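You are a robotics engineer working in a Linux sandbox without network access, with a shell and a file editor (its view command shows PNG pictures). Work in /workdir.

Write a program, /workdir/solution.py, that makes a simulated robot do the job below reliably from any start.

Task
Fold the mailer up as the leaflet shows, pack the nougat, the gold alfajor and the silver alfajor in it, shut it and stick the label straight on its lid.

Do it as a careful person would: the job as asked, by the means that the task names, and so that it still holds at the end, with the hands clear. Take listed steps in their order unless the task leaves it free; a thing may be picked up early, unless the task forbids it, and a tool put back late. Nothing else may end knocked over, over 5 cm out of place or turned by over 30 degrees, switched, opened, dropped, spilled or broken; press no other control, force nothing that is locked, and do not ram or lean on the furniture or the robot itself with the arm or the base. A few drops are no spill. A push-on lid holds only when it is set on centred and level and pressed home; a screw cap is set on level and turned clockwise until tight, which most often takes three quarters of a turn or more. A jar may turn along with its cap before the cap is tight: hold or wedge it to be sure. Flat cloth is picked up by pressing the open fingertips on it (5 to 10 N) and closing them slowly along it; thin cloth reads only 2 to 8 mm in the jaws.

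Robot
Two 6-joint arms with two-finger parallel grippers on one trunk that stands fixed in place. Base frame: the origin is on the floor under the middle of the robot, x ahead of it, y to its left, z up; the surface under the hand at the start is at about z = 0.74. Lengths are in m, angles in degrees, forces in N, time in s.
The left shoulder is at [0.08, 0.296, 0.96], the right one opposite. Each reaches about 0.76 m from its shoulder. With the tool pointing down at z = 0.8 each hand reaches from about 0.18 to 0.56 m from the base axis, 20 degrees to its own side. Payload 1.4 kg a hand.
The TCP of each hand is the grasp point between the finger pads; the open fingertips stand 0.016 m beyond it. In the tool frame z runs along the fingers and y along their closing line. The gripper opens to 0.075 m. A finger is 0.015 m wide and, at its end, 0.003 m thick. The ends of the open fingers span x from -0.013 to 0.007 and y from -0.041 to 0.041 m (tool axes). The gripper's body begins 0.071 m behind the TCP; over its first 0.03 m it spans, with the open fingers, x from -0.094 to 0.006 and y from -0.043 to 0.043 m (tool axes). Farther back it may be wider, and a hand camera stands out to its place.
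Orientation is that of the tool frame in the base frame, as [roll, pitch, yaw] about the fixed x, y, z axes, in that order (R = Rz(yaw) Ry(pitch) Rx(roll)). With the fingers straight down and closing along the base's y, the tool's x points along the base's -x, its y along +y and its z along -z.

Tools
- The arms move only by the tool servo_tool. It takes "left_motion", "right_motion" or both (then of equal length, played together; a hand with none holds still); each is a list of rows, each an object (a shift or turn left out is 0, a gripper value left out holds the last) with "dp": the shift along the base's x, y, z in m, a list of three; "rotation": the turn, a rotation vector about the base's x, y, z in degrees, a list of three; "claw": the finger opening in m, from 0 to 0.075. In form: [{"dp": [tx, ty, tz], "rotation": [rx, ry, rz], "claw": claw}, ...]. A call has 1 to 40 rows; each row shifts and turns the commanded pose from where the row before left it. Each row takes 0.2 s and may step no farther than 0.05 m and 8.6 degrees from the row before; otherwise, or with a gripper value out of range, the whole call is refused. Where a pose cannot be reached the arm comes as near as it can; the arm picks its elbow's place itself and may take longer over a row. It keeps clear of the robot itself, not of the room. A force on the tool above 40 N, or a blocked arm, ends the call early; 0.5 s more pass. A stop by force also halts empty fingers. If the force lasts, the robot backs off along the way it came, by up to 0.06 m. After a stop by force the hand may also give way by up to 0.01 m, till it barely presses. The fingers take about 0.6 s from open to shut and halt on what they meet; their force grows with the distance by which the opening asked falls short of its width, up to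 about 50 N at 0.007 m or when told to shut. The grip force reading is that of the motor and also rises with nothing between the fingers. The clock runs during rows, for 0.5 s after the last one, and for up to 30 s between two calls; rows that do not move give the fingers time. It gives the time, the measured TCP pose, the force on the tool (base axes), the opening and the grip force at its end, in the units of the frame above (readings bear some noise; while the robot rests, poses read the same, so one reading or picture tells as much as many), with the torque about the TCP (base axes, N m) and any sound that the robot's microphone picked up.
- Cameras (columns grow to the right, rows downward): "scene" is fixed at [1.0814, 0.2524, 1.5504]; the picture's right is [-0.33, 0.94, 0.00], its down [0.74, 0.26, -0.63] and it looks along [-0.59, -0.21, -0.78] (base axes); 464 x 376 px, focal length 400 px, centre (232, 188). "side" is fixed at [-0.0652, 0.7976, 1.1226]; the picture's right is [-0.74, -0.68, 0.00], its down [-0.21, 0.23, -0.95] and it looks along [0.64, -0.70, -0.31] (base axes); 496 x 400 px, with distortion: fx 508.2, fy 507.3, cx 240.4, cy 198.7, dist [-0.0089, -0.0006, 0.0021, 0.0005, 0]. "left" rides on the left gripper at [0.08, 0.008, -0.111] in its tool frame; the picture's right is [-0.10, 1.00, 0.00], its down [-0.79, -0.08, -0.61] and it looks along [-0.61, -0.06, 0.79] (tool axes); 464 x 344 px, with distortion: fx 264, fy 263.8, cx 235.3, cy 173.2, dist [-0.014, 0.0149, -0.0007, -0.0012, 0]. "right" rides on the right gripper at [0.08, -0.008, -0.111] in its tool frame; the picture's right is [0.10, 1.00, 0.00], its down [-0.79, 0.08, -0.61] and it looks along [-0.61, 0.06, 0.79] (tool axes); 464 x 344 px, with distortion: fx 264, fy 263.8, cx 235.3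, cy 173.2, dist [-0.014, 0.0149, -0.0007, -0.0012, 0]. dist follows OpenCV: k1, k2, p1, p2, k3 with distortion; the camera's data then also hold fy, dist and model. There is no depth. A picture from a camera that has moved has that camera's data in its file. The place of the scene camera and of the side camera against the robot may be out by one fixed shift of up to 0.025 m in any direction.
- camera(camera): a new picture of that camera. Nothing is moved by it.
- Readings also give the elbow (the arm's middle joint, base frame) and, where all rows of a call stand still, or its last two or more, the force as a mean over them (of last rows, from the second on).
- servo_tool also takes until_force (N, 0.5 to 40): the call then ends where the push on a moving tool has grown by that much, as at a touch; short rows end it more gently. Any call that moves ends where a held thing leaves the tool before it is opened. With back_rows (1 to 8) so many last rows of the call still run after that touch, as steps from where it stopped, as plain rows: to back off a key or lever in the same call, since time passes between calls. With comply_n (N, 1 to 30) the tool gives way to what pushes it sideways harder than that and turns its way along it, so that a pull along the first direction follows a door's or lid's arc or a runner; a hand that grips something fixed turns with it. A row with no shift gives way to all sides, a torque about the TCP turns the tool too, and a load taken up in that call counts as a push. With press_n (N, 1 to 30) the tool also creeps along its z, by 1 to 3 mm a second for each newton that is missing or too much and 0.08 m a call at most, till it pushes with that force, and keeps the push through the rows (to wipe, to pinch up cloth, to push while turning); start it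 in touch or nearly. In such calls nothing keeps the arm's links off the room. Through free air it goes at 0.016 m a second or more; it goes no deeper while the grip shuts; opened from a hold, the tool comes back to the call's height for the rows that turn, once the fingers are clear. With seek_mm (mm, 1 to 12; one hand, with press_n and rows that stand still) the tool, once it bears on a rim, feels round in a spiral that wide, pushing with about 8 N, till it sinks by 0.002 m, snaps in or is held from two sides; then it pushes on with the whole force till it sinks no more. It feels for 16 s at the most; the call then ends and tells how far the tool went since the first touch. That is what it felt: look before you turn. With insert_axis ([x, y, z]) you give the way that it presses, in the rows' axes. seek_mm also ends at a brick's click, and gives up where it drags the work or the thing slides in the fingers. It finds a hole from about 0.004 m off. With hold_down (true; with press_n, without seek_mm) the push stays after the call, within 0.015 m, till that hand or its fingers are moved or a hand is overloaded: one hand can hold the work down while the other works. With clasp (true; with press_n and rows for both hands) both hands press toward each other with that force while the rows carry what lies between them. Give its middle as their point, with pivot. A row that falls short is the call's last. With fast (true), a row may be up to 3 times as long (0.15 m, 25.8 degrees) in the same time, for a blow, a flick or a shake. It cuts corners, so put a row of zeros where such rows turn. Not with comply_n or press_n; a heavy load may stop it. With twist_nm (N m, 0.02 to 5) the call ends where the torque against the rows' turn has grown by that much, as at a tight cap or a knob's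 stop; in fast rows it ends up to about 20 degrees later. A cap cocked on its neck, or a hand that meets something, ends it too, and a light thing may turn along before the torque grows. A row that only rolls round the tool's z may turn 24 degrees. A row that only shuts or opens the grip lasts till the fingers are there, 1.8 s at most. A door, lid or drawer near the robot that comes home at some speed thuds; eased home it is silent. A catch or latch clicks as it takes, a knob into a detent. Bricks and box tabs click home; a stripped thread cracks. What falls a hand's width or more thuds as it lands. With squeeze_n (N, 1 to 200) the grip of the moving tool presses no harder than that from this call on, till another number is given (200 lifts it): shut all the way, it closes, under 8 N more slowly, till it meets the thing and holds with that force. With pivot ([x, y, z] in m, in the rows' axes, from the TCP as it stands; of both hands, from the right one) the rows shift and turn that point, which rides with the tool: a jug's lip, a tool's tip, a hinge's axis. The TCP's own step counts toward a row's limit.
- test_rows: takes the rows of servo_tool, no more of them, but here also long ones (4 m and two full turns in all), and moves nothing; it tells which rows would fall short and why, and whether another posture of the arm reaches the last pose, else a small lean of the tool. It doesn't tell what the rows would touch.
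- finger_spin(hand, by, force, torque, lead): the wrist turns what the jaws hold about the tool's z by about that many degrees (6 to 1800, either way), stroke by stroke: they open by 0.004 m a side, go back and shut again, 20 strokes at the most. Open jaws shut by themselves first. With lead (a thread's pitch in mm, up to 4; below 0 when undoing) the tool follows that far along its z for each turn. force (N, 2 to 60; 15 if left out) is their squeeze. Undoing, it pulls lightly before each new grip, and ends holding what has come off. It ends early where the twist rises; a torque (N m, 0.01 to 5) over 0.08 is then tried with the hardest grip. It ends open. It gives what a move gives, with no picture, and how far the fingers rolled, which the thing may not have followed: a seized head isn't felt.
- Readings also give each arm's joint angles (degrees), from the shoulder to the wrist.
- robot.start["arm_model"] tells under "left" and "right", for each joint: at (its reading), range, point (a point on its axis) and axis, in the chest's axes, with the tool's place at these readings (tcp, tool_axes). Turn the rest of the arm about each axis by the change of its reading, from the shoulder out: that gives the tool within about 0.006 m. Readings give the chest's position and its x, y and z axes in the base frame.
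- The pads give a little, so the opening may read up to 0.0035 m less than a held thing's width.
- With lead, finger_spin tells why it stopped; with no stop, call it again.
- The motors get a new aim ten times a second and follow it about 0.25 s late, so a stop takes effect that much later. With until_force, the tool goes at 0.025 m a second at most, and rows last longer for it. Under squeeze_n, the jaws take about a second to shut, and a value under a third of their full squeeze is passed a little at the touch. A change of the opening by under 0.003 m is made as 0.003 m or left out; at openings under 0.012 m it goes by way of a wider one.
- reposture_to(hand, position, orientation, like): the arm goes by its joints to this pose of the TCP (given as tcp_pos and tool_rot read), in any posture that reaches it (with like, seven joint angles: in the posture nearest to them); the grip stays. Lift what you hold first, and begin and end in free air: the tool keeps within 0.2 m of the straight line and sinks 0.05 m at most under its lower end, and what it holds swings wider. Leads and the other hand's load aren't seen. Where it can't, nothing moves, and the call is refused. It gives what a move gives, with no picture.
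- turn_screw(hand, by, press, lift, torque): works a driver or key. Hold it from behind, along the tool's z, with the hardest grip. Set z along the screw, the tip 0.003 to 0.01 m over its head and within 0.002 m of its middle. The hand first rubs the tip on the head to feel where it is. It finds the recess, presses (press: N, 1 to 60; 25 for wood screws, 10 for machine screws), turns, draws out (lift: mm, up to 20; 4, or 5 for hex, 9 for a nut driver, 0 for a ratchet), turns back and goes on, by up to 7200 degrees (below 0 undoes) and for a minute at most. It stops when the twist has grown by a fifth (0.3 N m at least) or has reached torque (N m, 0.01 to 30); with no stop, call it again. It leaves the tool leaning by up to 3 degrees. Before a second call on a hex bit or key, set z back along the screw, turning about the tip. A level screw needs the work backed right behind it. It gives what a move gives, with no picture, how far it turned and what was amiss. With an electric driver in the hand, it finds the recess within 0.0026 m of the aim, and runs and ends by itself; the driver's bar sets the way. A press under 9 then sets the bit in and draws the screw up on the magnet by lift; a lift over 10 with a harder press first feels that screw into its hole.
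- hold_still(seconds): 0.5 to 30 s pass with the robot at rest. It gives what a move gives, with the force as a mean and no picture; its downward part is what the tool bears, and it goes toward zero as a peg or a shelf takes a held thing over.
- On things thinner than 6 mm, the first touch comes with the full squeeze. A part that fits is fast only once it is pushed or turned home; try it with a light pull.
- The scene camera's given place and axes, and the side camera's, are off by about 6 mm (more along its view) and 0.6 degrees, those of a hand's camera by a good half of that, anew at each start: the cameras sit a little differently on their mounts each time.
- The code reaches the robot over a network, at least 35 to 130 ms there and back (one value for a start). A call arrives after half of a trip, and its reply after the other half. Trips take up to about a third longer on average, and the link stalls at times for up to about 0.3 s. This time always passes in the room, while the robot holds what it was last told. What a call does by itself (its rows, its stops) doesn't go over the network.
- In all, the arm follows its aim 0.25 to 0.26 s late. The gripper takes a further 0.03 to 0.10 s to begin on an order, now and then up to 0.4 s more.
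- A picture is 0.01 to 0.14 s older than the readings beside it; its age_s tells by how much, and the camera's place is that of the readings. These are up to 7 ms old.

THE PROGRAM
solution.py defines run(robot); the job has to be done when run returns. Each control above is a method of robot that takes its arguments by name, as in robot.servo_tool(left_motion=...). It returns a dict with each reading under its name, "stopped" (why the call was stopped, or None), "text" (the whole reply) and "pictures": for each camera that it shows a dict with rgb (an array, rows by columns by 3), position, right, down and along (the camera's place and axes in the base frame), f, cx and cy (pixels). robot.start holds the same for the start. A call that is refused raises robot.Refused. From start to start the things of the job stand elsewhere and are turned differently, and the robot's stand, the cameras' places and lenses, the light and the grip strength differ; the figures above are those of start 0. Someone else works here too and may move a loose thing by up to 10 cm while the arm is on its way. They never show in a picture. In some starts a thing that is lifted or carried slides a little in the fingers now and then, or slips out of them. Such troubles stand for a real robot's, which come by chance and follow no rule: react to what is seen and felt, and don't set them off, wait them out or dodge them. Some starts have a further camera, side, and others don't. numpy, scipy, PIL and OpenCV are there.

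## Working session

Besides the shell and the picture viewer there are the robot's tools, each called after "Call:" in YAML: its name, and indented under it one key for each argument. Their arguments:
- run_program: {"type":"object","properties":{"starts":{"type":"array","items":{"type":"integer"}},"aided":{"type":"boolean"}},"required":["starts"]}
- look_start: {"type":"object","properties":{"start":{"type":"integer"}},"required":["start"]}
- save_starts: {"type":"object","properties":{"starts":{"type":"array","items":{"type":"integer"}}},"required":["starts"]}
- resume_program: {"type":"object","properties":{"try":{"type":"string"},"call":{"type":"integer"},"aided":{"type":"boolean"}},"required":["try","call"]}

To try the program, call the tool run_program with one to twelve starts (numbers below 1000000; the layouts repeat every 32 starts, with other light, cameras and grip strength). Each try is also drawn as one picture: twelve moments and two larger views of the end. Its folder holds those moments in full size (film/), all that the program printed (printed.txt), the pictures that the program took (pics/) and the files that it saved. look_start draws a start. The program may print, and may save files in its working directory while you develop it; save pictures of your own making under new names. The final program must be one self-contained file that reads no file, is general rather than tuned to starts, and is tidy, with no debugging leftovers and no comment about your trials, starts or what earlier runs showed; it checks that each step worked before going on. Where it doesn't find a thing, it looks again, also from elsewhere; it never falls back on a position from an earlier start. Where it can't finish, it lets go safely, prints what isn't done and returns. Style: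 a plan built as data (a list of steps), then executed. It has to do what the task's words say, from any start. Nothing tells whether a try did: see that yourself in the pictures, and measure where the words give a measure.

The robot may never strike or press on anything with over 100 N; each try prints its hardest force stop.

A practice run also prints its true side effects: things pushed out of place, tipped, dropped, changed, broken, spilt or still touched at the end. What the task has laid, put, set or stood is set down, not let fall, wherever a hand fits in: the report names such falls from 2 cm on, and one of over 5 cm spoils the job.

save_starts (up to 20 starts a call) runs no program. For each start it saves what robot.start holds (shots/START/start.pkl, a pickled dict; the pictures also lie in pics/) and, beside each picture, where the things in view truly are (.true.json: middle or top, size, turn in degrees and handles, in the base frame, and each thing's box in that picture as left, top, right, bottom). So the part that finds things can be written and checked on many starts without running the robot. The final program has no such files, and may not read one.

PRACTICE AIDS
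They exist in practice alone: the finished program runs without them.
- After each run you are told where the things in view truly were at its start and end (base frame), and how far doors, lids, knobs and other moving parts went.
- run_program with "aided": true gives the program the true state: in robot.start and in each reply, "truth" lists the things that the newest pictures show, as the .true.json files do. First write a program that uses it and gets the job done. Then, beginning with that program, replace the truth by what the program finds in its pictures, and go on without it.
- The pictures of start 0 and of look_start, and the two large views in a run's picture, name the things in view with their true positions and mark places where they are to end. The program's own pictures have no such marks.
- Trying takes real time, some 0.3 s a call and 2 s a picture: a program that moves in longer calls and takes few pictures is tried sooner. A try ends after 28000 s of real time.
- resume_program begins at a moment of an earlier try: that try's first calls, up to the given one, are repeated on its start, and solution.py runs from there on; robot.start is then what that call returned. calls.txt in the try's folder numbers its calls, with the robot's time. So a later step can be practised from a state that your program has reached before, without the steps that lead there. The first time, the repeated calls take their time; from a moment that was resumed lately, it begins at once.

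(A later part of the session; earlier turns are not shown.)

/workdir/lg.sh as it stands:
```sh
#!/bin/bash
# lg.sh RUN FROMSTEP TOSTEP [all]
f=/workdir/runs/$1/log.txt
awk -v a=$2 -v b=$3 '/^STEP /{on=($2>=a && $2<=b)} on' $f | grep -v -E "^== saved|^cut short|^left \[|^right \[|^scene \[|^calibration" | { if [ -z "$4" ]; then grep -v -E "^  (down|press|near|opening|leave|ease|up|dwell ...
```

```bash
cd /workdir; cat > /tmp/roll.sh <<'EOF'
#!/bin/bash
# roll.sh RUN STEP MAXLINES
./lg.sh $1 $2 $2 all | grep -v -E "test_rows|^  close shut" | awk '/^  press/{n++; last=$0; if(n==1)print; next} {if(n>1)print last" (x"n")"; n=0; print}' | sed -E 's/tip under lift push roll/ROLL/; s/ \[[-0-9. ]+\] ([lr] off)/ \1/' | head -${3:-30}
EOF
chmod +x /tmp/roll.sh; for s in 201 198 203 192; do echo "=== $s"; /tmp/roll.sh 075_start$s 23 22; done
```

```text
=== 201
STEP 23 Roll
PLAN Roll  ['left', 22] worst 0.83 3 low u=0.00826 u=0.025 low pitch=16.3 pitch=47 low roll=58.9 roll=48.7 call 359
 L err 0.4 0.9 0.3 Ro 94/90 Rt 90/84 Ri 90/96
  ROLL l off[-6 1 -5] F[ 0.6 1.6 -1. ] r off[-1 0 -1] F[ -0.2  0. -10.2] Li49 Lt98 Ri96 Rt84 M[0.407, 0.171] 7
  sq 0.0203 7 l off[-10 -2 -11] F[-2.6 1.2 5.8] Li68 Lt95 Ri95 Rt85 M[0.403, 0.176, 0.745] 9
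  sq 0.0191 5 l off[ -9  0 -11] F[-2.5 0.6 5.5] Li76 Ri95 Rt85 M[0.402, 0.177, 0.745] 9
  sq 0.0166 7 l off[ -9  2 -11] F[-4.1 0.7 7.3] Lt80 Ri95 Rt85 M[0.4, 0.178, 0.745] 10
  sq 0.0133 6 l off[-10  4 -11] F[-3.  0.2 6. ] Li101 Lt73 Ri95 Rt85 M[0.399, 0.179, 0.745] 10
  sq 0.0090 27 l off[ -9  6 -12] F[-4.9 -0.1 8.6] Li102 Lt78 Ri95 Rt85 M[0.399, 0.179, 0.745] 10
   [387 servo_tool] heard: click, click
  sq 0.0095 8 l off[-4 5 -7] F[-3.8 -0.6 5.1] Li100 Lt81 Ri96 Rt85 M[0.4, 0.179, 0.744] 9
  press 5 l off[-14  6 -9] F[ 5.2  0.1 -20.3] Ri97 Rt84 M[0.401, 0.178] 8
  press 5 l off[-12  5 -8] F[ 4.7  0.1 -19.7] Ri96 Rt84 M[0.401, 0.177] 8 (x10)
  sq 0.0095 8 l off[-5 4 -7] F[-1.6 -0.8 2.7] Ri96 Rt84 M[0.401, 0.177, 0.743] 8
  press 5 l off[-15  6 -9] F[ 6.6  0. -21.9] Ri96 Rt84 M[0.402, 0.177] 8
  press 4 l off[-13  5 -9] F[ 5.3  0.2 -20.5] Ri96 Rt84 M[0.403, 0.177] 8 (x10)
  sq 0.0092 27 l off[-5 3 -8] F[-1.9 -0.7 3.6] Ri96 Rt85 M[0.402, 0.177, 0.743] 8
  leave   l off[-1 -2 -2] F[-0.2 0.  0. ] Ri96 Rt84 M[0.403, 0.176] 8
  relocating [(122, 277), (38, 88), (18, 104)]
 L err -0.0 2.7 -0.6 Lo -0/90 Lt -0/90 Li -0/90 Rt 90/84 Ri 90/96
PLAN Roll  ['left', 30] worst 0.86 3 low u=0.0101 u=0.025 low pitch=20.5 pitch=47 low roll=60 roll=50 call 426
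 L err -0.3 3.5 0.8 Lbe 86/? Rt 90/84 Ri 90/96
=== 198
STEP 23 Roll
PLAN Roll  ['left', 30] worst 1.01 3 low u=0.00967 u=0.025 low pitch=22.8 pitch=47 low roll=60 roll=49.5 call 385
  key tip ['left', 'right'] [(0.0, 0), (0.0, 0), (0.0, 0), (0.0, 0), (0.0, 0), (1.01, 20), (0.0, 0)] ['r:right inner']
  key under ['left', 'right'] [(0.0, 0), (0.0, 0), (0.0, 0), (0.0, 0), (0.0, 0), (1.01, 20), (0.0, 0)] ['r:right inner']
  key under ['left', 'right'] [(0.0, 0), (0.0, 0), (0.0, 0), (0.0, 0), (0.86, 19), (1.01, 20), (0.0, 0)] ['l:left inner', 'r:right inner']
  key lift ['left', 'right'] [(0.0, 0), (0.0, 0), (0.0, 0), (0.0, 0), (0.09, 21), (1.01, 20), (0.0, 0)] ['r:right inner']
  key lift ['left', 'right'] [(0.0, 0), (0.0, 0), (0.0, 0), (0.0, 0), (0.04, 3), (1.01, 20), (0.0, 0)] ['r:right inner']
  key push ['left'] [(0.0, 0), (0.0, 0), (0.45, 3), (1.01, 20), (0.0, 0)] ['r:right inner']
  key roll ['left'] [(0.0, 0), (0.0, 0), (0.28, 3), (1.01, 20), (0.0, 0)] ['r:right inner']
  key roll ['left'] [(0.0, 0), (0.0, 0), (0.42, 35), (1.01, 20), (0.0, 0)] ['r:right inner']
  key roll ['left'] [(0.0, 0), (0.0, 0), (0.42, 35), (1.01, 20), (0.0, 0)] ['r:right inner']
  key roll ['left'] [(0.0, 0), (0.0, 0), (0.41, 35), (1.01, 20), (0.53, 39)] ['r:right inner']
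  key close ['left'] [(0.0, 0), (0.0, 0), (0.41, 34), (1.01, 20), (0.81, 39)] ['r:right inner']
  key close ['left'] [(0.0, 0), (0.0, 0), (0.42, 35), (1.01, 20), (0.54, 39)] ['r:right inner']
  key shut ['left'] [(0.0, 0), (0.0, 0), (0.73, 15), (1.01, 20), (0.47, 39)] ['l:left inner', 'r:right inner']
  key down ['left'] [(0.0, 0), (0.0, 0), (0.82, 20), (1.01, 20), (0.56, 39)] ['l:left outer', 'r:right inner']
  key leave ['left'] [(0.0, 0), (0.0, 0), (0.4, 34), (1.01, 20), (0.56, 39)] ['r:right inner']
  key leave ['left'] [(0.0, 0), (0.0, 0), (0.45, 35), (1.01, 20), (0.05, 39)] ['r:right inner']
 L err -0.9 -3.4 1.1
  ROLL l off[-6 -1 -3] F[ 3.5 1.8 -4.5] r off[-2 -1 -2] F[ -0.1  0.9 -10.1] Li43 Lt99 M[0.378, 0.196] 8
  sq 0.0185 7 l off[-9 -1 -9] F[-1.7 1.2 5.4] Li66 Lt97 M[0.376, 0.198] 9
  sq 0.0182 8 l off[-7 -1 -8] F[-1.4 0.5 4.3] Li67 Lt96 M[0.376, 0.199, 0.743] 9
=== 203
STEP 23 Roll
PLAN Roll  ['left', 30] worst 0.86 3 low u=0.00969 u=0.0284 low pitch=22.6 pitch=45.6 low roll=60 roll=48.1 call 491
 L err -1.4 -3.5 0.9 Ro 96/90
  ROLL l off[-3 0 -1] F[ 2.1 1. -3.1] r off[ 0 -1 -1] F[ -0.8  0.3 -10.2] Li43 Lt98 M[0.402, 0.142] -3
  sq 0.0175 6 l off[-5 -2 -6] F[-1.4 1.1 3.2] Li68 Lt95 M[0.402, 0.144, 0.743] -3
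  sq 0.0164 5 l off[-3 -1 -4] F[-1.4 1.  2.8] Li74 M[0.402, 0.144, 0.743] -3
  sq 0.0153 7 l off[-4 0 -5] F[-0.8 0.7 2.6] Li86 Lt82 M[0.401, 0.146, 0.743] -2
  sq 0.0148 5 l off[-5 1 -6] F[-1.1 0.6 3.3] Lt79 Rt93 M[0.4, 0.146, 0.744] -2
  sq 0.0123 8 l off[-5 2 -6] F[-1.4 0.4 3. ] Li101 Lt72 Ri87 Rt93 M[0.4, 0.147, 0.743] -3
  sq 0.0119 7 l off[-4 2 -6] F[-1.8 0.4 3.4] Li103 Lt71 Ri87 Rt94 M[0.401, 0.147, 0.743] -3
  sq 0.0120 6 l off[-4 2 -4] F[-1.4 0.1 2.3] Li102 Lt72 Ri86 Rt94 M[0.401, 0.147, 0.743] -3
  sq 0.0113 6 l off[-4 3 -5] F[-1.1 0.2 2.4] Li104 Lt70 Ri86 Rt94 M[0.401, 0.147, 0.743] -3
  leave   l off[1 0 2] F[ 2.1 -0.6 -2.6] Li60 Lo51 Lt54 Ri86 Rt94 M[0.402, 0.145] -4
  relocating [(131, 280), (14, 78), (30, 101)]
 L err -0.3 2.8 -0.2 f 94/? b 86/? Lbe 87/85 Lo 0/51 Lt -0/54 Li 0/60 Ro 96/90 Rt 90/94 Ri 90/86
PLAN Roll  ['left', 30] worst 0.86 3 low u=0.00963 u=0.0288 low pitch=21.6 pitch=45.2 low roll=60 roll=48.1 call 536
  relocating [(96, 318), (23, 185), (36, 99)]
 L err -0.8 4.0 1.3 Lt -0/54 Ro 96/90 Rt 90/94 Ri 90/86
  ROLL l off[24 10 27] F[ 8.5 -2.6 -13.6] r off[-1 1 -2] F[ -0.8 -0.1 -10. ] Li55 Lo44 Lt64 Ri87 Rt94 M[0.401, 0.144] -3
  sq 0.0000 0 l off[18 -2 20] F[ 5.6 -0.8 -8.1] Lbe75 Li63 Lo30 Lt61 Ri87 Rt94 M[0.401, 0.145] -3
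  leave   l off[1 0 1] F[ 0.7 -0. -0.9] Li62 Lo38 Lt56 Ri87 Rt94 M[0.401, 0.145] -3
  relocating [(115, 278), (2, 72), (39, 103)]
=== 192
STEP 23 Roll
PLAN Roll  ['left', 30] worst 1.02 3 low u=0.00729 u=0.0254 low pitch=25 pitch=47 low roll=60 roll=47.9 call 376
  key tip ['left', 'right'] [(0.0, 0), (0.0, 0), (0.0, 0), (0.0, 0), (0.0, 0), (1.02, 20), (0.0, 0)] ['r:right inner']
  key under ['left', 'right'] [(0.0, 0), (0.0, 0), (0.0, 0), (0.0, 0), (0.0, 0), (1.02, 20), (0.0, 0)] ['r:right inner']
  key under ['left', 'right'] [(0.0, 0), (0.0, 0), (0.0, 0), (0.0, 0), (0.86, 19), (1.02, 20), (0.0, 0)] ['l:left inner', 'r:right inner']
  key lift ['left', 'right'] [(0.0, 0), (0.0, 0), (0.0, 0), (0.0, 0), (0.11, 21), (1.02, 20), (0.0, 0)] ['r:right inner']
  key lift ['left', 'right'] [(0.0, 0), (0.0, 0), (0.0, 0), (0.0, 0), (0.04, 3), (1.02, 20), (0.0, 0)] ['r:right inner']
  key push ['left'] [(0.0, 0), (0.0, 0), (0.45, 3), (1.02, 20), (0.0, 0)] ['r:right inner']
  key roll ['left'] [(0.0, 0), (0.0, 0), (0.29, 3), (1.02, 20), (0.0, 0)] ['r:right inner']
  key roll ['left'] [(0.0, 0), (0.0, 0), (0.24, 35), (1.02, 20), (0.0, 0)] ['r:right inner']
  key roll ['left'] [(0.0, 0), (0.0, 0), (0.25, 34), (1.02, 20), (0.0, 0)] ['r:right inner']
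  key roll ['left'] [(0.0, 0), (0.0, 0), (0.25, 34), (1.02, 20), (0.53, 39)] ['r:right inner']
  key close ['left'] [(0.0, 0), (0.0, 0), (0.25, 35), (1.02, 20), (0.8, 39)] ['r:right inner']
  key close ['left'] [(0.0, 0), (0.0, 0), (0.25, 35), (1.02, 20), (0.52, 39)] ['r:right inner']
  key shut ['left'] [(0.0, 0), (0.0, 0), (0.73, 15), (1.02, 20), (0.46, 39)] ['l:left inner', 'r:right inner']
  key down ['left'] [(0.0, 0), (0.0, 0), (0.82, 21), (1.02, 20), (0.55, 39)] ['l:left inner', 'r:right inner']
  key leave ['left'] [(0.0, 0), (0.0, 0), (0.25, 35), (1.02, 20), (0.55, 39)] ['r:right inner']
  key leave ['left'] [(0.0, 0), (0.0, 0), (0.23, 35), (1.02, 20), (0.04, 39)] ['r:right inner']
 L err -0.5 -1.4 1.0 Rt 90/86 Ri 90/94
  ROLL l off[-8 2 -6] F[ 1.4 1.8 -1.9] r off[ 0 -1 -1] F[ -0.5  0.4 -10.1] Li46 Lt99 Ri94 Rt86 M[0.368, 0.199] 7
  sq 0.0204 7 l off[-12  1 -13] F[-3.1 0.8 8.5] Li66 Lt97 Ri93 M[0.364, 0.206, 0.745] 8
  sq 0.0198 7 l off[-10  3 -12] F[-4.1 0.1 9.5] Li70 Lt94 Ri93 M[0.363, 0.207, 0.746] 9
```

```bash
cd /workdir && ls && wc -l src/*.py && cat src/h_fold.py
```

```text
build.sh
dev.py
devhead.py
exp
final.sh
go.sh
lay.py
lg.sh
mont.py
pics
runs
seq.py
shots
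solution.py
src
start0
up.py
v
   191 src/a_geom.py
   143 src/b_model.py
   322 src/c_vision.py
   149 src/c_wares.py
   313 src/d_robot.py
    91 src/e_calib.py
   188 src/f_plan.py
   264 src/g_job.py
   582 src/h_fold.py
   146 src/i_pack.py
   227 src/j_shut.py
   193 src/k_label.py
   102 src/m_plan.py
  2911 total


# ---------------------------------------------------------------- holding the mailer

NO_FORCE = np.zeros(3)


def tool_at(point, axes, spot):
    """The pose that puts a spot of the tool at a point."""
    return pose(point - turned(axes, spot), axes)


def section(height):
    """The corners of the shut fingers' cross section at that height over their tips."""
    heights, *sizes = np.array(FINGER_SECTIONS)[::-1].T
    back, front, thick = (np.interp(TIP - height, heights, size) for size in sizes)
    return np.array(box_corners((back, front), (-thick, thick), (TIP - height,)))


def foremost(axes, direction, corners=section(0)):
    """The spot of the shut fingertips that stands out most in a direction."""
    reach = turned(np.swapaxes(axes, -1, -2), direction) @ corners.T
    weight = np.exp((reach - reach.max(-1, keepdims=True)) / 0.0005)
    return weight @ corners / weight.sum(-1, keepdims=True)


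def on_panel(mailer, panel, u, v, w=0.0):
    return apply(mailer.poses()[INDEX[panel]], np.stack(np.broadcast_arrays(u, v, w), -1))


def scaled(amount, direction):
    return np.asarray(amount)[..., None] * direction


def stop_of(script, phase, hand):
    return next(moment.stops[hand] for moment in reversed(script) if moment.phase == phase and hand in moment.stops)


class Press:
    """Holds a flat panel down with the shut fingertips."""

    def __init__(self, panel, us, vs):
        self.panel, self.us, self.vs = panel, us, vs

    def ranges(self, hand):
        return {"hold u": self.us, "hold v": self.vs, "hold heading": (-140, 140), "hold pitch": (-10, 10, 50), "hold roll": (-35, 0, 35)}

    def script(self, job, p, hand):
        """Where the hand starts, and the moments up to the hold."""
        mailer = job.mailer
        axes = facing(yaw_of(mailer.frame) + p["hold heading"], p["hold pitch"], p["hold roll"])
        point = on_panel(mailer, self.panel, p["hold u"], p["hold v"], CARD / 2)
        down = Stop(tool_at(point, axes, foremost(axes, -EZ)), 0.0, -10 * EZ)
        return down.but(EZ * 0.04, force=NO_FORCE), [Moment("hold", mailer, {hand: down})]

    def take(self, job, script, hand):
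        down = stop_of(script, "hold", hand)
        job.rig.move({hand: down.but(EZ * 0.006, force=NO_FORCE)}, 0.08)
        job.rig.move({hand: [down.but(force=NO_FORCE), down]}, 0.03)

    def leave(self, job, script, hand):
        down = stop_of(script, "hold", hand).but(force=NO_FORCE)
        job.rig.move({hand: [down, down.but(EZ * 0.01), down.but(EZ * 0.04)]}, 0.08)


def bumping(job, outline, places, room):
    """The cost of sliding an outline of the mailer straight to each of these places (x, y, yaw), past the things on the table."""
    now = vec(*job.mailer.frame[:2, 3], yaw_of(job.mailer.frame))
    frames = lying(*np.moveaxis(now + np.multiply.outer((0, 0.3, 0.6, 1), places - now), -1, 0))
    posts = {name: (frame, halves + EZ * (name in job.things)) for name, (frame, halves) in job.solids(job.packed).items()}
    clear = distances(outline @ np.swapaxes(frames[..., :3, :3], -1, -2) + frames[..., None, :3, 3], posts).min(-2)
    return ((np.maximum(np.minimum(clear[0], room) - clear[1:], 0) / 0.007) ** 2 + (np.maximum(np.minimum(clear[0], 0.006) - clear[1:], 0) / 0.002) ** 2).sum((0, 2))


def overhanging(job, places):
    """The cost of the mailer's base being near the table's edges at each of these places."""
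    frames = lying(*places.T)[:, None]
    corners = turned(frames[..., :3, :3], OUTLINES[0]) + frames[..., :3, 3]
    return (np.maximum(0.022 - job.inside(corners).min(1), 0) / 0.006) ** 2


class Slide(Action):
    """Drags the blank under the open fingertips to where both hands can fold it. The fingertips slip, so it follows only in part."""

    tries, PRESS, FOLLOWS = 7, 6.0, vec(0.6, 0.6, 1, 1, 1, 0.42)
    PLACES = np.array(list(itertools.product(np.arange(0.35, 0.445, 0.01), np.arange(0.04, 0.235, 0.015), range(-12, 13, 4))))

    def __init__(self, slack=0.5):
        self.slack, self.strokes = slack, 0

    def costs(self, job, places):
        x, y, yaw = places.T
        handy = ((x - 0.393) / 0.025) ** 2 + (np.maximum(0.165 - y + 0.002 * yaw, 0) / 0.04) ** 2 + (np.maximum(y - 0.19, 0) / 0.03) ** 2 + (yaw / 8) ** 2
        return handy + overhanging(job, places) + bumping(job, EDGE_POINT[::6], places, 0.02)

    def done(self, job):
        costs = self.costs(job, np.vstack([(*job.mailer.frame[:2, 3], yaw_of(job.mailer.frame)), self.PLACES]))
        self.goal = lying(*self.PLACES[costs[1:].argmin()])
        trace("slide", costs[0].round(1), costs[1:].min().round(1), self.PLACES[costs[1:].argmin()])  #dev
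        return costs[0] < costs.min() + self.slack + 0.1 * self.strokes ** 2

    def ways(self, job):
        return [(hand,) for hand in hands_for(job, None)]

    def ranges(self, job, hand):
        return {"heading": (-130, 130), "pitch": (0, 10, 45), "u": (-0.01, 0.02, 0.035)}

    def script(self, job, p, hand):
        mailer = job.mailer
        stroke = gap(mailer.frame, self.goal) / self.FOLLOWS
        stroke = np.r_[stroke[:3] * min(1, 0.16 / max(np.linalg.norm(stroke[:3]), 0.01)), np.clip(stroke[3:], -0.8, 0.8)]
        moved, slip = Mailer(nudge(mailer.frame, stroke * self.FOLLOWS), mailer.angles), (stroke * (1 - self.FOLLOWS))[:3]
        axes, point, spot = facing(yaw_of(mailer.frame) + p["heading"], p["pitch"]), on_panel(mailer, "base", p["u"], 0, CARD / 2) - slip / 2, vec(0.007, 0, TIP)
        down = Stop(tool_at(point, axes, spot), 0.07, -self.PRESS * EZ, spot=spot)
        pulling = down.but(force=self.PRESS * (0.45 * stroke[:3] / max(np.linalg.norm(stroke[:3]), 0.02) - EZ))
        light, there = down.but(force=NO_FORCE), pulling.but(tool=tool_at(point + stroke[:3], rot_exp(stroke[3:]) @ axes, spot))
        before = [("start", light.but(EZ * 0.04)), ("down", light.but(EZ * 0.005)), ("press", light), ("press", down), ("drag", pulling)]
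        after = [("drag", there), ("up", there.but(force=NO_FORCE)), ("up", there.but(EZ * 0.07, force=NO_FORCE))]
        return [Moment(phase, shape, {hand: stop}) for shape, stops in ((mailer, before), (moved, after)) for phase, stop in stops]

    def run(self, job, script, hand):
        job.play(script, "down", 0.08)
        job.play(script, "press", 0.03)
        job.play(script, "drag", 0.03)
        job.play(script, "up", 0.08)
        job.mailer, self.strokes = script[-1].mailer, self.strokes + 1
        job.look(shift=0.025, turn=6, reach=40)


# ---------------------------------------------------------------- folding

FULL_FOLD = 141.0
DWELL = 7.0


def set_after(peak):
    """The angle that a crease keeps after it was held at the peak."""
    return 0.63 * (peak - 10)


def outward(panel):
    return np.array(PANELS[panel][2] + (0,), float)


def hands_for(job, names):
    """The named hands, or both with the nearer one first."""
    hands = job.rig.hands
    return [hands[name] for name in names.split()] if names else sorted(hands.values(), key=lambda hand: -hand.side * job.mailer.frame[1, 3])


def crease_heading(panel, flip):
    """The heading along a crease of the flat blank, with the panel on the hand's left (flip 1) or right."""
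    out = outward(panel)
    return wrap(math.degrees(math.atan2(out[1], out[0])) - 90 * flip)


def flips(job, hand, panel):
    """The flips that the hand's wrist can turn to, the easier one first."""
    turn = {flip: abs(wrap(yaw_of(job.mailer.frame) + crease_heading(panel, flip) - bearing(hand, job.mailer.frame[:3, 3]))) for flip in (1, -1)}
    return sorted((flip for flip in turn if turn[flip] < 130), key=turn.get)


def length_of(panel):
    """How far a panel reaches from its crease, without its tabs."""
    return (OUTLINES[INDEX[panel]] - CREASE_POINT[INDEX[panel]]).dot(outward(panel)).max() - 0.004 * panel.endswith("inner")


class Pry(Action):
    """Raises a panel off the table with one hand: a fingertip presses at the crease,
    the other finger's pad grips the panel's edge, and the hand rolls over. Part of the bend stays."""

    SQUEEZE, PRESS, tries = 7.0, 12.0, 8

    def __init__(self, panel, hand, along, rolls, enough):
        self.panel, self.hand, self.along, self.rolls, self.enough = panel, hand, along, rolls, enough
        self.slips = self.strokes = 0

    def done(self, job):
        return job.mailer[self.panel] > self.enough - 3 * max(self.strokes - 2, 0)

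    def ways(self, job):
        return [(hand, flip, roll) for roll in self.rolls for hand in hands_for(job, self.hand) for flip in flips(job, hand, self.panel)]

    def ranges(self, job, *way):
        return {"side": (-1, 1), "along": self.along, "pitch": (-12, 2, 14), "end pitch": (-25, 2, 40)}

    def script(self, job, p, hand, flip, roll):
        mailer, out, i = job.mailer, outward(self.panel), INDEX[self.panel]
        frame, begin = mailer.frame[:3, :3], max(mailer[self.panel], 0)
        reach = length_of(self.panel) * math.cos(math.radians(begin))
        opening = min(0.075, reach + 0.009)
        spare = float(np.clip(opening - reach, 0.0045, 0.007))
        tilt = math.degrees(CARD / opening) + (1.2, 2.0, 0.6)[self.slips % 3] if begin < 5 else 0.0
        along = p["along"] * (np.sign(p["side"]) if self.panel == "front" else 1)
        pivot = apply(mailer.frame, CREASE_POINT[i] + scaled(along, np.abs(np.cross(out, EZ))) + out * (reach + spare - opening) + EZ * CARD / 2)

        def stop(angle, claw):
            pitch = p["pitch"] + (p["end pitch"] - p["pitch"]) * max(0.0, angle - 12) / (roll - 12)
            axes = frame @ rot(CREASE_AXIS[i], angle - tilt) @ facing(crease_heading(self.panel, flip), pitch)
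            tip = np.stack(np.broadcast_arrays(np.clip(pitch * 0.002, -0.007, 0.007), -flip * claw / 2, TIP), -1)
            return Stop(tool_at(pivot, axes, tip), claw, -self.PRESS * EZ, ("all", "table"), tip)

        down, left = stop(0, opening), mailer.folded({self.panel: set_after(begin + roll)})
        off = stop(roll, opening).but(force=NO_FORCE)
        wide = stop(0, min(0.075, opening + 0.014 * (begin > 12))).but(force=NO_FORCE)
        return [Moment("start", mailer, {hand: wide.but(EZ * 0.045, touch=(self.panel,))}), Moment("near", mailer, {hand: wide.but(EZ * 0.007)}),
                Moment("press", mailer, {hand: down.but(force=NO_FORCE)}), Moment("press", mailer, {hand: down}),
                *(Moment("roll", mailer.folded({self.panel: begin + angle}), {hand: stop(angle, opening - spare - 0.002)}) for angle in np.linspace(0, roll, 6)[1:]),
                Moment("leave", left, {hand: off}), Moment("leave", left, {hand: off.but(EZ * 0.012)}),
                Moment("leave", left, {hand: stop(roll / 2, opening).but(EZ * 0.05, force=NO_FORCE)})]

    def run(self, job, script, hand, flip, roll):
        rig = job.rig
        opening = stop_of(script, "press", hand).claw
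        empty = opening - 0.021
        job.play(script, "near", 0.08)
        rig.settle([hand], 0.001, 2)
        job.play(script, "press", 0.03)
        rig.grip(hand, empty, squeeze_n=self.SQUEEZE)
        trace("  opening", hand.opening, opening)  #dev
        self.slips += 1
        steep = job.mailer[self.panel] > 18
        if steep or hand.opening > empty + 0.003:
            job.play(script, "roll", 0.08, jaws=False)
            if steep or hand.opening > empty + 0.003:
                rig.wait(4.0)
                job.mailer, self.slips, self.strokes = script[-1].mailer, self.slips - 1, self.strokes + 1
            trace("  opening", hand.opening)  #dev
            rig.grip(hand, opening, squeeze_n=200)
            job.play(script, "leave", 0.1)
        else:
            rig.move({hand: [hand.held().but(force=NO_FORCE), script[0].stops[hand]]}, 0.08, squeeze_n=200)
        job.look({self.panel: range(0, 66, 8)}, shift=0.01)


def pinching(shape, panel, u, v, aim, flip):
    """The tool's pose with the fingers on either face of a panel. Their tips are at (u, v) of the blank, and they point along aim in it."""
    axes = rot(EZ, aim) @ np.array([flip * EY, flip * EZ, EX]).T
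    return shape.poses()[INDEX[panel]] @ tool_at(np.stack(np.broadcast_arrays(u, v, 0.0), -1), axes, EZ * TIP)


def shapes_between(one, other, step=22.0):
    count = max(1, math.ceil(np.abs(other.angles - one.angles).sum() / step))
    return [Mailer(one.frame, one.angles + (other.angles - one.angles) * k / count) for k in range(1, count + 1)]


class Carry(Action):
    """Pinches a raised panel and carries it round until the creases have the angles of the peak, then eases it back.
    The other hand holds the mailer, or else this one presses it down."""

    MARGIN, tries = 0.009, 3

    def __init__(self, panel, hand, spot, aims, lags, peak, enough, holds=None, keep=False):
        self.panel, self.hand, self.spot, self.aims, self.lags, self.keep = panel, hand, spot, aims, lags, keep
        self.peak, self.holds, self.enough, self.crease = peak, holds, enough, next(iter(peak))

    def done(self, job):
        return job.mailer[self.crease] > self.enough

    def ways(self, job):
        return [(hand, flip, lag) for lag in self.lags for hand in hands_for(job, self.hand) for flip in (1, -1)]

    def ranges(self, job, hand, flip, lag):
        return {"u": self.spot[0], "v": self.spot[1], "aim": self.aims, **(self.holds.ranges(job.other(hand)) if self.holds else {})}

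    def rest(self, mailer):
        return mailer.folded({name: max(set_after(angle), mailer[name]) for name, angle in self.peak.items()})

    def script(self, job, p, hand, flip, lag):
        mailer, rest, i = job.mailer, self.rest(job.mailer), INDEX[self.panel]
        taken, peak = mailer.folded({self.panel: mailer[self.panel] + lag}), mailer.folded(self.peak)
        radius = (np.stack(np.broadcast_arrays(p["u"], p["v"], 0.0), -1) - CREASE_POINT[i]) @ outward(self.panel)
        force = NO_FORCE if self.holds else -6 * EZ
        hinge = INDEX[self.crease]
        anchor, axis = apply(mailer.poses()[hinge], CREASE_POINT[hinge]), mailer.poses()[hinge, :3, :3] @ CREASE_AXIS[hinge]

        def grip(shape):
            tool = pinching(shape, self.panel, p["u"], p["v"], p["aim"], flip)
            foot = anchor + scaled((tool[..., :3, 3] - anchor) @ axis, axis)
            return Stop(tool, 0.0, force, (self.panel,), turned(np.swapaxes(tool[..., :3, :3], -1, -2), foot - tool[..., :3, 3]))

        near, far = radius * math.sin(math.radians(lag)), length_of(self.panel) * math.sin(math.radians(lag))
        around = grip(taken).but(scaled((near + far) / -2, taken.poses()[i, :3, 2]), claw=far - near + 2 * self.MARGIN + CARD, force=NO_FORCE)
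        loose = grip(rest).but(claw=2 * self.MARGIN, force=NO_FORCE)

        def clear(stop, shape):
            """Off the panel: beyond its edge, or else back along the fingers."""
            return stop.but(scaled(length_of(self.panel) - radius + 0.02, shape.poses()[i, :3, :3] @ outward(self.panel))) if self.lags[0] else stop.back(0.045)

        start, hold = {hand: clear(around, taken)}, []
        if self.holds:
            start[job.other(hand)], hold = self.holds.script(job, p, job.other(hand))
        there = [Moment("start", mailer, start), *hold, Moment("around", mailer, {hand: around}),
                 Moment("shut", taken, {hand: grip(taken).but(force=NO_FORCE)}), Moment("fold", taken, {hand: grip(taken)}),
                 *(Moment("fold", shape, {hand: grip(shape)}) for shape in shapes_between(taken, peak))]
        if self.keep:
            return there + [Moment("keep", peak, {hand: grip(peak).but(force=-10 * EZ)})]
        return there + [*(Moment("ease", shape, {hand: grip(shape)}) for shape in shapes_between(peak, rest, 35)),
                        Moment("ease", rest, {hand: loose.but(claw=0.0)}), Moment("leave", rest, {hand: loose}), Moment("leave", rest, {hand: clear(loose, rest)})]

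    def run(self, job, script, hand, flip, lag):
        rig = job.rig
        if self.holds:
            self.holds.take(job, script, job.other(hand))
        job.play(script, "around", 0.06)
        job.play(script, "shut", 0.02)
        rig.grip(hand, 0.0)
        trace("  opening", hand.opening)  #dev
        caught = 0.001 < hand.opening < 0.005
        if not caught:
            rig.move({hand: [stop_of(script, "around", hand), script[0].stops[hand]]}, 0.08)
        elif self.keep:
            job.play(script, "fold", 0.08)
            job.play(script, "keep", 0.05)
            job.kept.append(hand)
        else:
            job.play(script, "fold", 0.08)
            rig.wait(DWELL)
            show_move(job, "dwell", [hand])  #dev
            job.play(script, "ease", 0.1)
            rig.grip(hand, 2 * self.MARGIN)
            job.play(script, "leave", 0.08)
        if caught:
            job.mailer = script[-1].mailer
        if self.holds:
            self.holds.leave(job, script, job.other(hand))
        job.look({name: () if caught else range(0, 100, 10) for name in self.peak}, shift=0.015, turn=4, reach=32)


class Beforehand(Action):
    """Takes steps early if the hands could not begin them after these folds."""

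    def __init__(self, steps, folds):
        self.steps, self.folds = steps, folds

    def done(self, job):
        later = copy.copy(job)
        later.mailer = job.mailer.folded(self.folds)
        return self.steps[-1].done(job) or later.plan(self.steps[0])[0] < 0.9

    def perform(self, job):
        for step in self.steps:
            execute(job, step)


class Roll(Action):
    """Rolls a side strip over the ears. The hand that keeps hold tips the mailer so that a fingertip gets under the strip.
    With the jaws open, one tip then backs the outer wall and the other takes the inner wall round. The jaws bring the tabs
    over their slots, and the gripper's body presses on the wall till they click home."""

    tries = 3

    def __init__(self, side):
        self.side, self.s, self.clicked = side, SIDES[side], False
        self.parts = tuple(f"{side} {part}" for part in ("outer", "top", "inner", "front ear", "back ear"))

    def done(self, job):
        return self.clicked

    def ways(self, job):
        return [(job.rig.hands[self.side], tilt) for tilt in ((22, 30, 14) if job.mailer[self.parts[0]] < 30 else (0,))]

    def ranges(self, job, hand, tilt):
        return {"low u": (-0.012, 0.01, 0.025), "u": (0.025, 0.03, 0.032), "low pitch": (0, 25, 50), "pitch": (42, 45, 47),
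                "low roll": (35, 48, 60), "roll": (30, 45, 50)}

    def script(self, job, p, hand, tilt):
        mailer, s, keeper = job.mailer, self.s, job.other(hand)
        outer, top, inner, *ears = self.parts
        opposite = keeper.name + " outer"

        def section_of(shape, panel, v, w):
            """A point of the strip: how far inside the outer wall's crease, and how high."""
            _, v, z = apply(inv(mailer.frame), shape.point(panel, 0, s * v, w))
            return vec(HALF_WIDTH - s * v, z)

        def stop(backing, folding, force=(0, 0), low=""):
            """From the places of both fingertips, in the same terms."""
            (a, z), (across, up) = np.moveaxis((backing + folding) / 2, -1, 0), np.moveaxis(folding - backing, -1, 0)
            axes = rot(EX, -s * np.degrees(np.arctan2(up, across))) @ facing(0, p[low + "pitch"])
            point = np.stack(np.broadcast_arrays(p[low + "u"], s * (HALF_WIDTH - a), z), -1)
            return Stop(mailer.frame @ tool_at(point, axes, vec(0.004, 0, TIP)), np.hypot(across, up),
                        mailer.frame[:3, :3] @ vec(0, -s * force[0], force[1]), self.parts)

        def shape(wall, fold=0):
            return mailer.folded({outer: wall, top: max(mailer[top], min(fold, 90)), inner: max(mailer[inner], fold - 90),
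                                  **{ear: max(mailer[ear], wall) for ear in ears}})

        def slant(degrees):
            return np.stack([np.cos(np.radians(degrees)), np.sin(np.radians(degrees))], -1)

        def tipped(phase, wall, angle, v, w):
            """The mailer tipped about its opposite crease, with the shut fingers beside a point of the strip."""
            motion = turn_about(apply(mailer.frame, CREASE_POINT[INDEX[opposite]]), mailer.frame[:3, 0], s * angle)
            state = shape(wall).folded({opposite: max(mailer[opposite], angle)}).moved(motion)
            tip = section_of(state, inner, v, w)
            return Moment(phase, state, {hand: stop(tip - 0.002 * slant(p["low roll"]), tip, low="low "), keeper: keeper.held().carried(motion)})

        def over(phase, fold, v, share, clear, force):
            """The folding tip on the inner wall, and the backing tip that far from the outer wall."""
            state, way = shape(90, fold), slant(p["roll"] * share)
            tip = section_of(state, inner, v, -0.0015)
            return Moment(phase, state, {hand: stop(tip - way * (tip[0] + clear) / way[..., :1], tip, force * slant(-fold))})

        begin = max(mailer[outer], 0)
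        beside = tipped("tip", begin, tilt, 0.255, -0.015)
        upright, locked = shape(88), shape(90, 180).folded({"front": 90})
        tip = section_of(upright, inner, 0.205, -0.0015)
        shut = stop(vec(-0.0015, 0.034), vec(0.0083, 0.034)).but(claw=0.0)
        return [Moment("start", mailer, {hand: beside.stops[hand].but(touch=())}), beside, tipped("under", begin, tilt, 0.205, -0.022),
                tipped("under", begin, tilt, 0.198, -0.006), tipped("lift", max(begin, 25), tilt / 2, 0.2, -0.005),
                tipped("lift", max(begin, 55), 0, 0.203, -0.004), Moment("push", upright, {hand: stop(tip - 0.05 * slant(p["roll"]), tip, (2, 0))}),
                over("roll", 45, 0.205, 0.85, 0.016, 3.5), over("roll", 90, 0.21, 0.5, 0.012, 3.5), over("roll", 115, 0.213, 0.3, 0.008, 3.0),
                over("roll", 140, 0.208, 0.1, 0.004, 2.0), over("close", 158, 0.199, 0, 0.002, 1.0), over("close", 178, 0.187, 0, 0.0015, 0),
                Moment("shut", locked, {hand: shut.but(EZ * 0.022)}), Moment("down", locked, {hand: shut}),
                Moment("leave", locked, {hand: shut.but(claw=0.026)}), Moment("leave", locked, {hand: shut.but(EZ * 0.055, claw=0.026)})]

    def run(self, job, script, hand, tilt):
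        rig = job.rig
        job.play(script, "tip under lift push roll", 0.06)
        save(job, "r" + self.side[0])  #dev
        for _ in range(8):
            job.play(script, "close shut", 0.02, squeeze_n=10)
            rig.grip(hand, 0.0, squeeze_n=4)
            show_move(job, "sq %.4f %.0f" % (hand.opening, hand.squeeze), [hand])  #dev
            if hand.opening < 0.007:
                break
            if hand.opening < 0.0108 and hand.squeeze < 15:
                self.clicked = self.press_home(job, hand, stop_of(script, "down", hand).but(-EZ * 0.012, spot=(0.006, 0, -0.071)))
                if self.clicked:
                    break
            rig.insist({hand: Stop(hand.goal)}, 0.04, jaws=False)
            rig.insist({hand: stop_of(script, "roll", hand)}, 0.04)
        rig.insist({hand: Stop(hand.goal)}, 0.04, jaws=False)
        rig.grip(hand, 0.026, squeeze_n=200)
        job.play(script, "leave", 0.08)
        job.mailer = script[-1].mailer if self.clicked else job.mailer
        job.look(shift=0.01, turn=3, reach=24)

    def press_home(self, job, hand, down):
        """The ears give way only slowly, so the push is kept up till the click and for a while after it."""
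        rig, clicks = job.rig, job.rig.clicks
        rig.insist({hand: down.but(force=-24 * EZ)}, 0.04, jaws=False)
        for _ in range(10):
            rig.wait(3.0)
            show_move(job, "press %.0f %s" % (hand.squeeze, hand.wrench[:3]), [hand])  #dev
            if rig.clicks > clicks:
                rig.wait(8.0)
                show_move(job, "home", [hand])  #dev
                return True
        return False


class Hold(Action):
    """One hand keeps the side strip pressed down, if that still lies flat."""

    def __init__(self, side, press):
        self.side, self.press = side, press

    def done(self, job):
        return job.rig.hands[self.side] in job.kept or job.mailer[self.side + " outer"] > 10

    def ways(self, job):
        return [(job.rig.hands[self.side],)]

    def ranges(self, job, hand):
        return self.press.ranges(hand)

    def script(self, job, p, hand):
        start, hold = self.press.script(job, p, hand)
        return [Moment("start", job.mailer, {hand: start}), *hold, Moment("later", job.mailer.folded({"back": 90}), hold[-1].stops)]

    def run(self, job, script, hand):
        self.press.take(job, script, hand)
        job.kept.append(hand)


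class Release(Action):
    """The named hands let go of the mailer."""

    def __init__(self, names="right left"):
        self.names = names

    def done(self, job):
        return not set(hands_for(job, self.names)) & set(job.kept)

    def perform(self, job):
        hand, rig = next(hand for hand in hands_for(job, self.names) if hand in job.kept), job.rig
        job.kept.remove(hand)
        rig.move({hand: Stop(hand.goal)}, 0.05)
        rig.grip(hand, hand.opening + 0.016)
        rig.move({hand: Stop(hand.goal).but(EZ * 0.06)}, 0.08)
        show_move(job, "release", [hand])  #dev
        job.look({"back": range(50, 95, 8)})


class Keep(Action):
    """One hand pinches a finished side wall and keeps the mailer pressed down, clear of the folds that are to come."""

    def __init__(self, names="right left", us=(-0.025, -0.005, 0.015), pitches=(10, 30, 50), later=()):
        self.names, self.us, self.pitches, self.later = names, us, pitches, later

    def done(self, job):
        return bool(job.kept)

    def ways(self, job):
        return [(hand,) for hand in hands_for(job, self.names)]

    def ranges(self, job, hand):
        return {"u": self.us, "pitch": self.pitches}

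    def script(self, job, p, hand):
        frame, axes = job.mailer.frame, facing(0, p["pitch"])
        point = np.stack(np.broadcast_arrays(p["u"], hand.side * (HALF_WIDTH - 0.0034), 0.042), -1)
        foot = turned(np.swapaxes(axes, -1, -2), -0.042 * EZ) + EZ * TIP
        around = Stop(frame @ tool_at(point, axes, EZ * TIP), 0.03, touch=Roll(hand.name).parts, spot=foot)
        keeping = {hand: around.but(claw=0.009, force=-10 * EZ)}
        return [Moment("start", job.mailer, {hand: around.but(EZ * 0.055)}), Moment("around", job.mailer, {hand: around}),
                Moment("keep", job.mailer, keeping), *(Moment("later", job.mailer.folded(folds), keeping) for folds in self.later)]

    def run(self, job, script, hand):
        job.play(script, "around", 0.08)
        job.rig.grip(hand, 0.0)
        job.play(script, "keep", 0.05, jaws=False)
        job.kept.append(hand)


class Shift(Action):
    """The hand that keeps hold takes the mailer as near to a liked place (x, y, yaw) as the table's edges and the things on it allow.
    Wanted is a thing and a side: that arm's way to it is left free."""

    tries = 2
    PLACES = np.array(list(itertools.product(np.arange(0.37, 0.455, 0.01), np.arange(-0.03, 0.195, 0.01), range(-10, 5, 3))))

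    def __init__(self, liked=(0.425, 0.01, -4), wanted=(None, None), slack=1.0):
        self.liked, self.wanted, self.slack = liked, wanted, slack

    def costs(self, job, places):
        (name, side), frames, panels = self.wanted, lying(*places.T), Mailer(np.eye(4), job.mailer.angles).poses()[EDGE_OWNER]
        outline = (turned(panels[:, :3, :3], EDGE_POINT) + panels[:, :3, 3])[::6]
        # A label near the robot can be gripped only from the side, and laying it so takes more room.
        liked = self.liked + EX * 0.8 * max(0.4 - job.label[0, 3], 0)
        cost = (((places - liked) / (0.02, 0.025, 5)) ** 2).sum(1) + overhanging(job, places) + bumping(job, outline[outline[:, 2] < 0.03], places, 0.035)
        if name in job.things:
            way = np.linspace(job.things[name].frame[:3, 3], job.rig.hands[side].chain.points[0], 30)[:18]
            clear = cKDTree(outline[:, :2]).query(((way - frames[:, None, :3, 3]) @ frames[:, :3, :3])[..., :2])[0].min(1)
            cost += (np.maximum(0.08 - clear, 0) / 0.015) ** 2
        return cost

    def gain(self, job):
        """Chooses the goal, and tells how much better it is than the present place."""
        costs = self.costs(job, np.vstack([(*job.mailer.frame[:2, 3], yaw_of(job.mailer.frame)), self.PLACES]))
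        self.goal = lying(*self.PLACES[costs[1:].argmin()])
        trace("shift", costs[0].round(1), costs[1:].min().round(1), self.PLACES[costs[1:].argmin()])  #dev
        return costs[0] - costs.min()

    def done(self, job):
        return self.gain(job) < self.slack

    def perform(self, job):
        hand, motion = job.kept[0], self.goal @ inv(job.mailer.frame)
        held, before = hand.held(), hand.tool()
        light = held.but(force=NO_FORCE)
        job.rig.move({hand: [light, light.but(EZ * 0.003), light.carried(motion).but(EZ * 0.003), light.carried(motion), held.carried(motion)]}, 0.08, jaws=False)
        job.follow(hand.tool() @ inv(before))
        job.look(shift=0.015, turn=4, reach=32)


class Move(Action):
    """Takes hold of the box, shifts it and lets go, if its place is much worse than it could be."""

    tries = 2

    def __init__(self, shift):
        self.shift = shift

    def done(self, job):
        return self.shift.gain(job) < 7

    def perform(self, job):
        for step in (Keep(), self.shift, Release()):
            execute(job, step)
```

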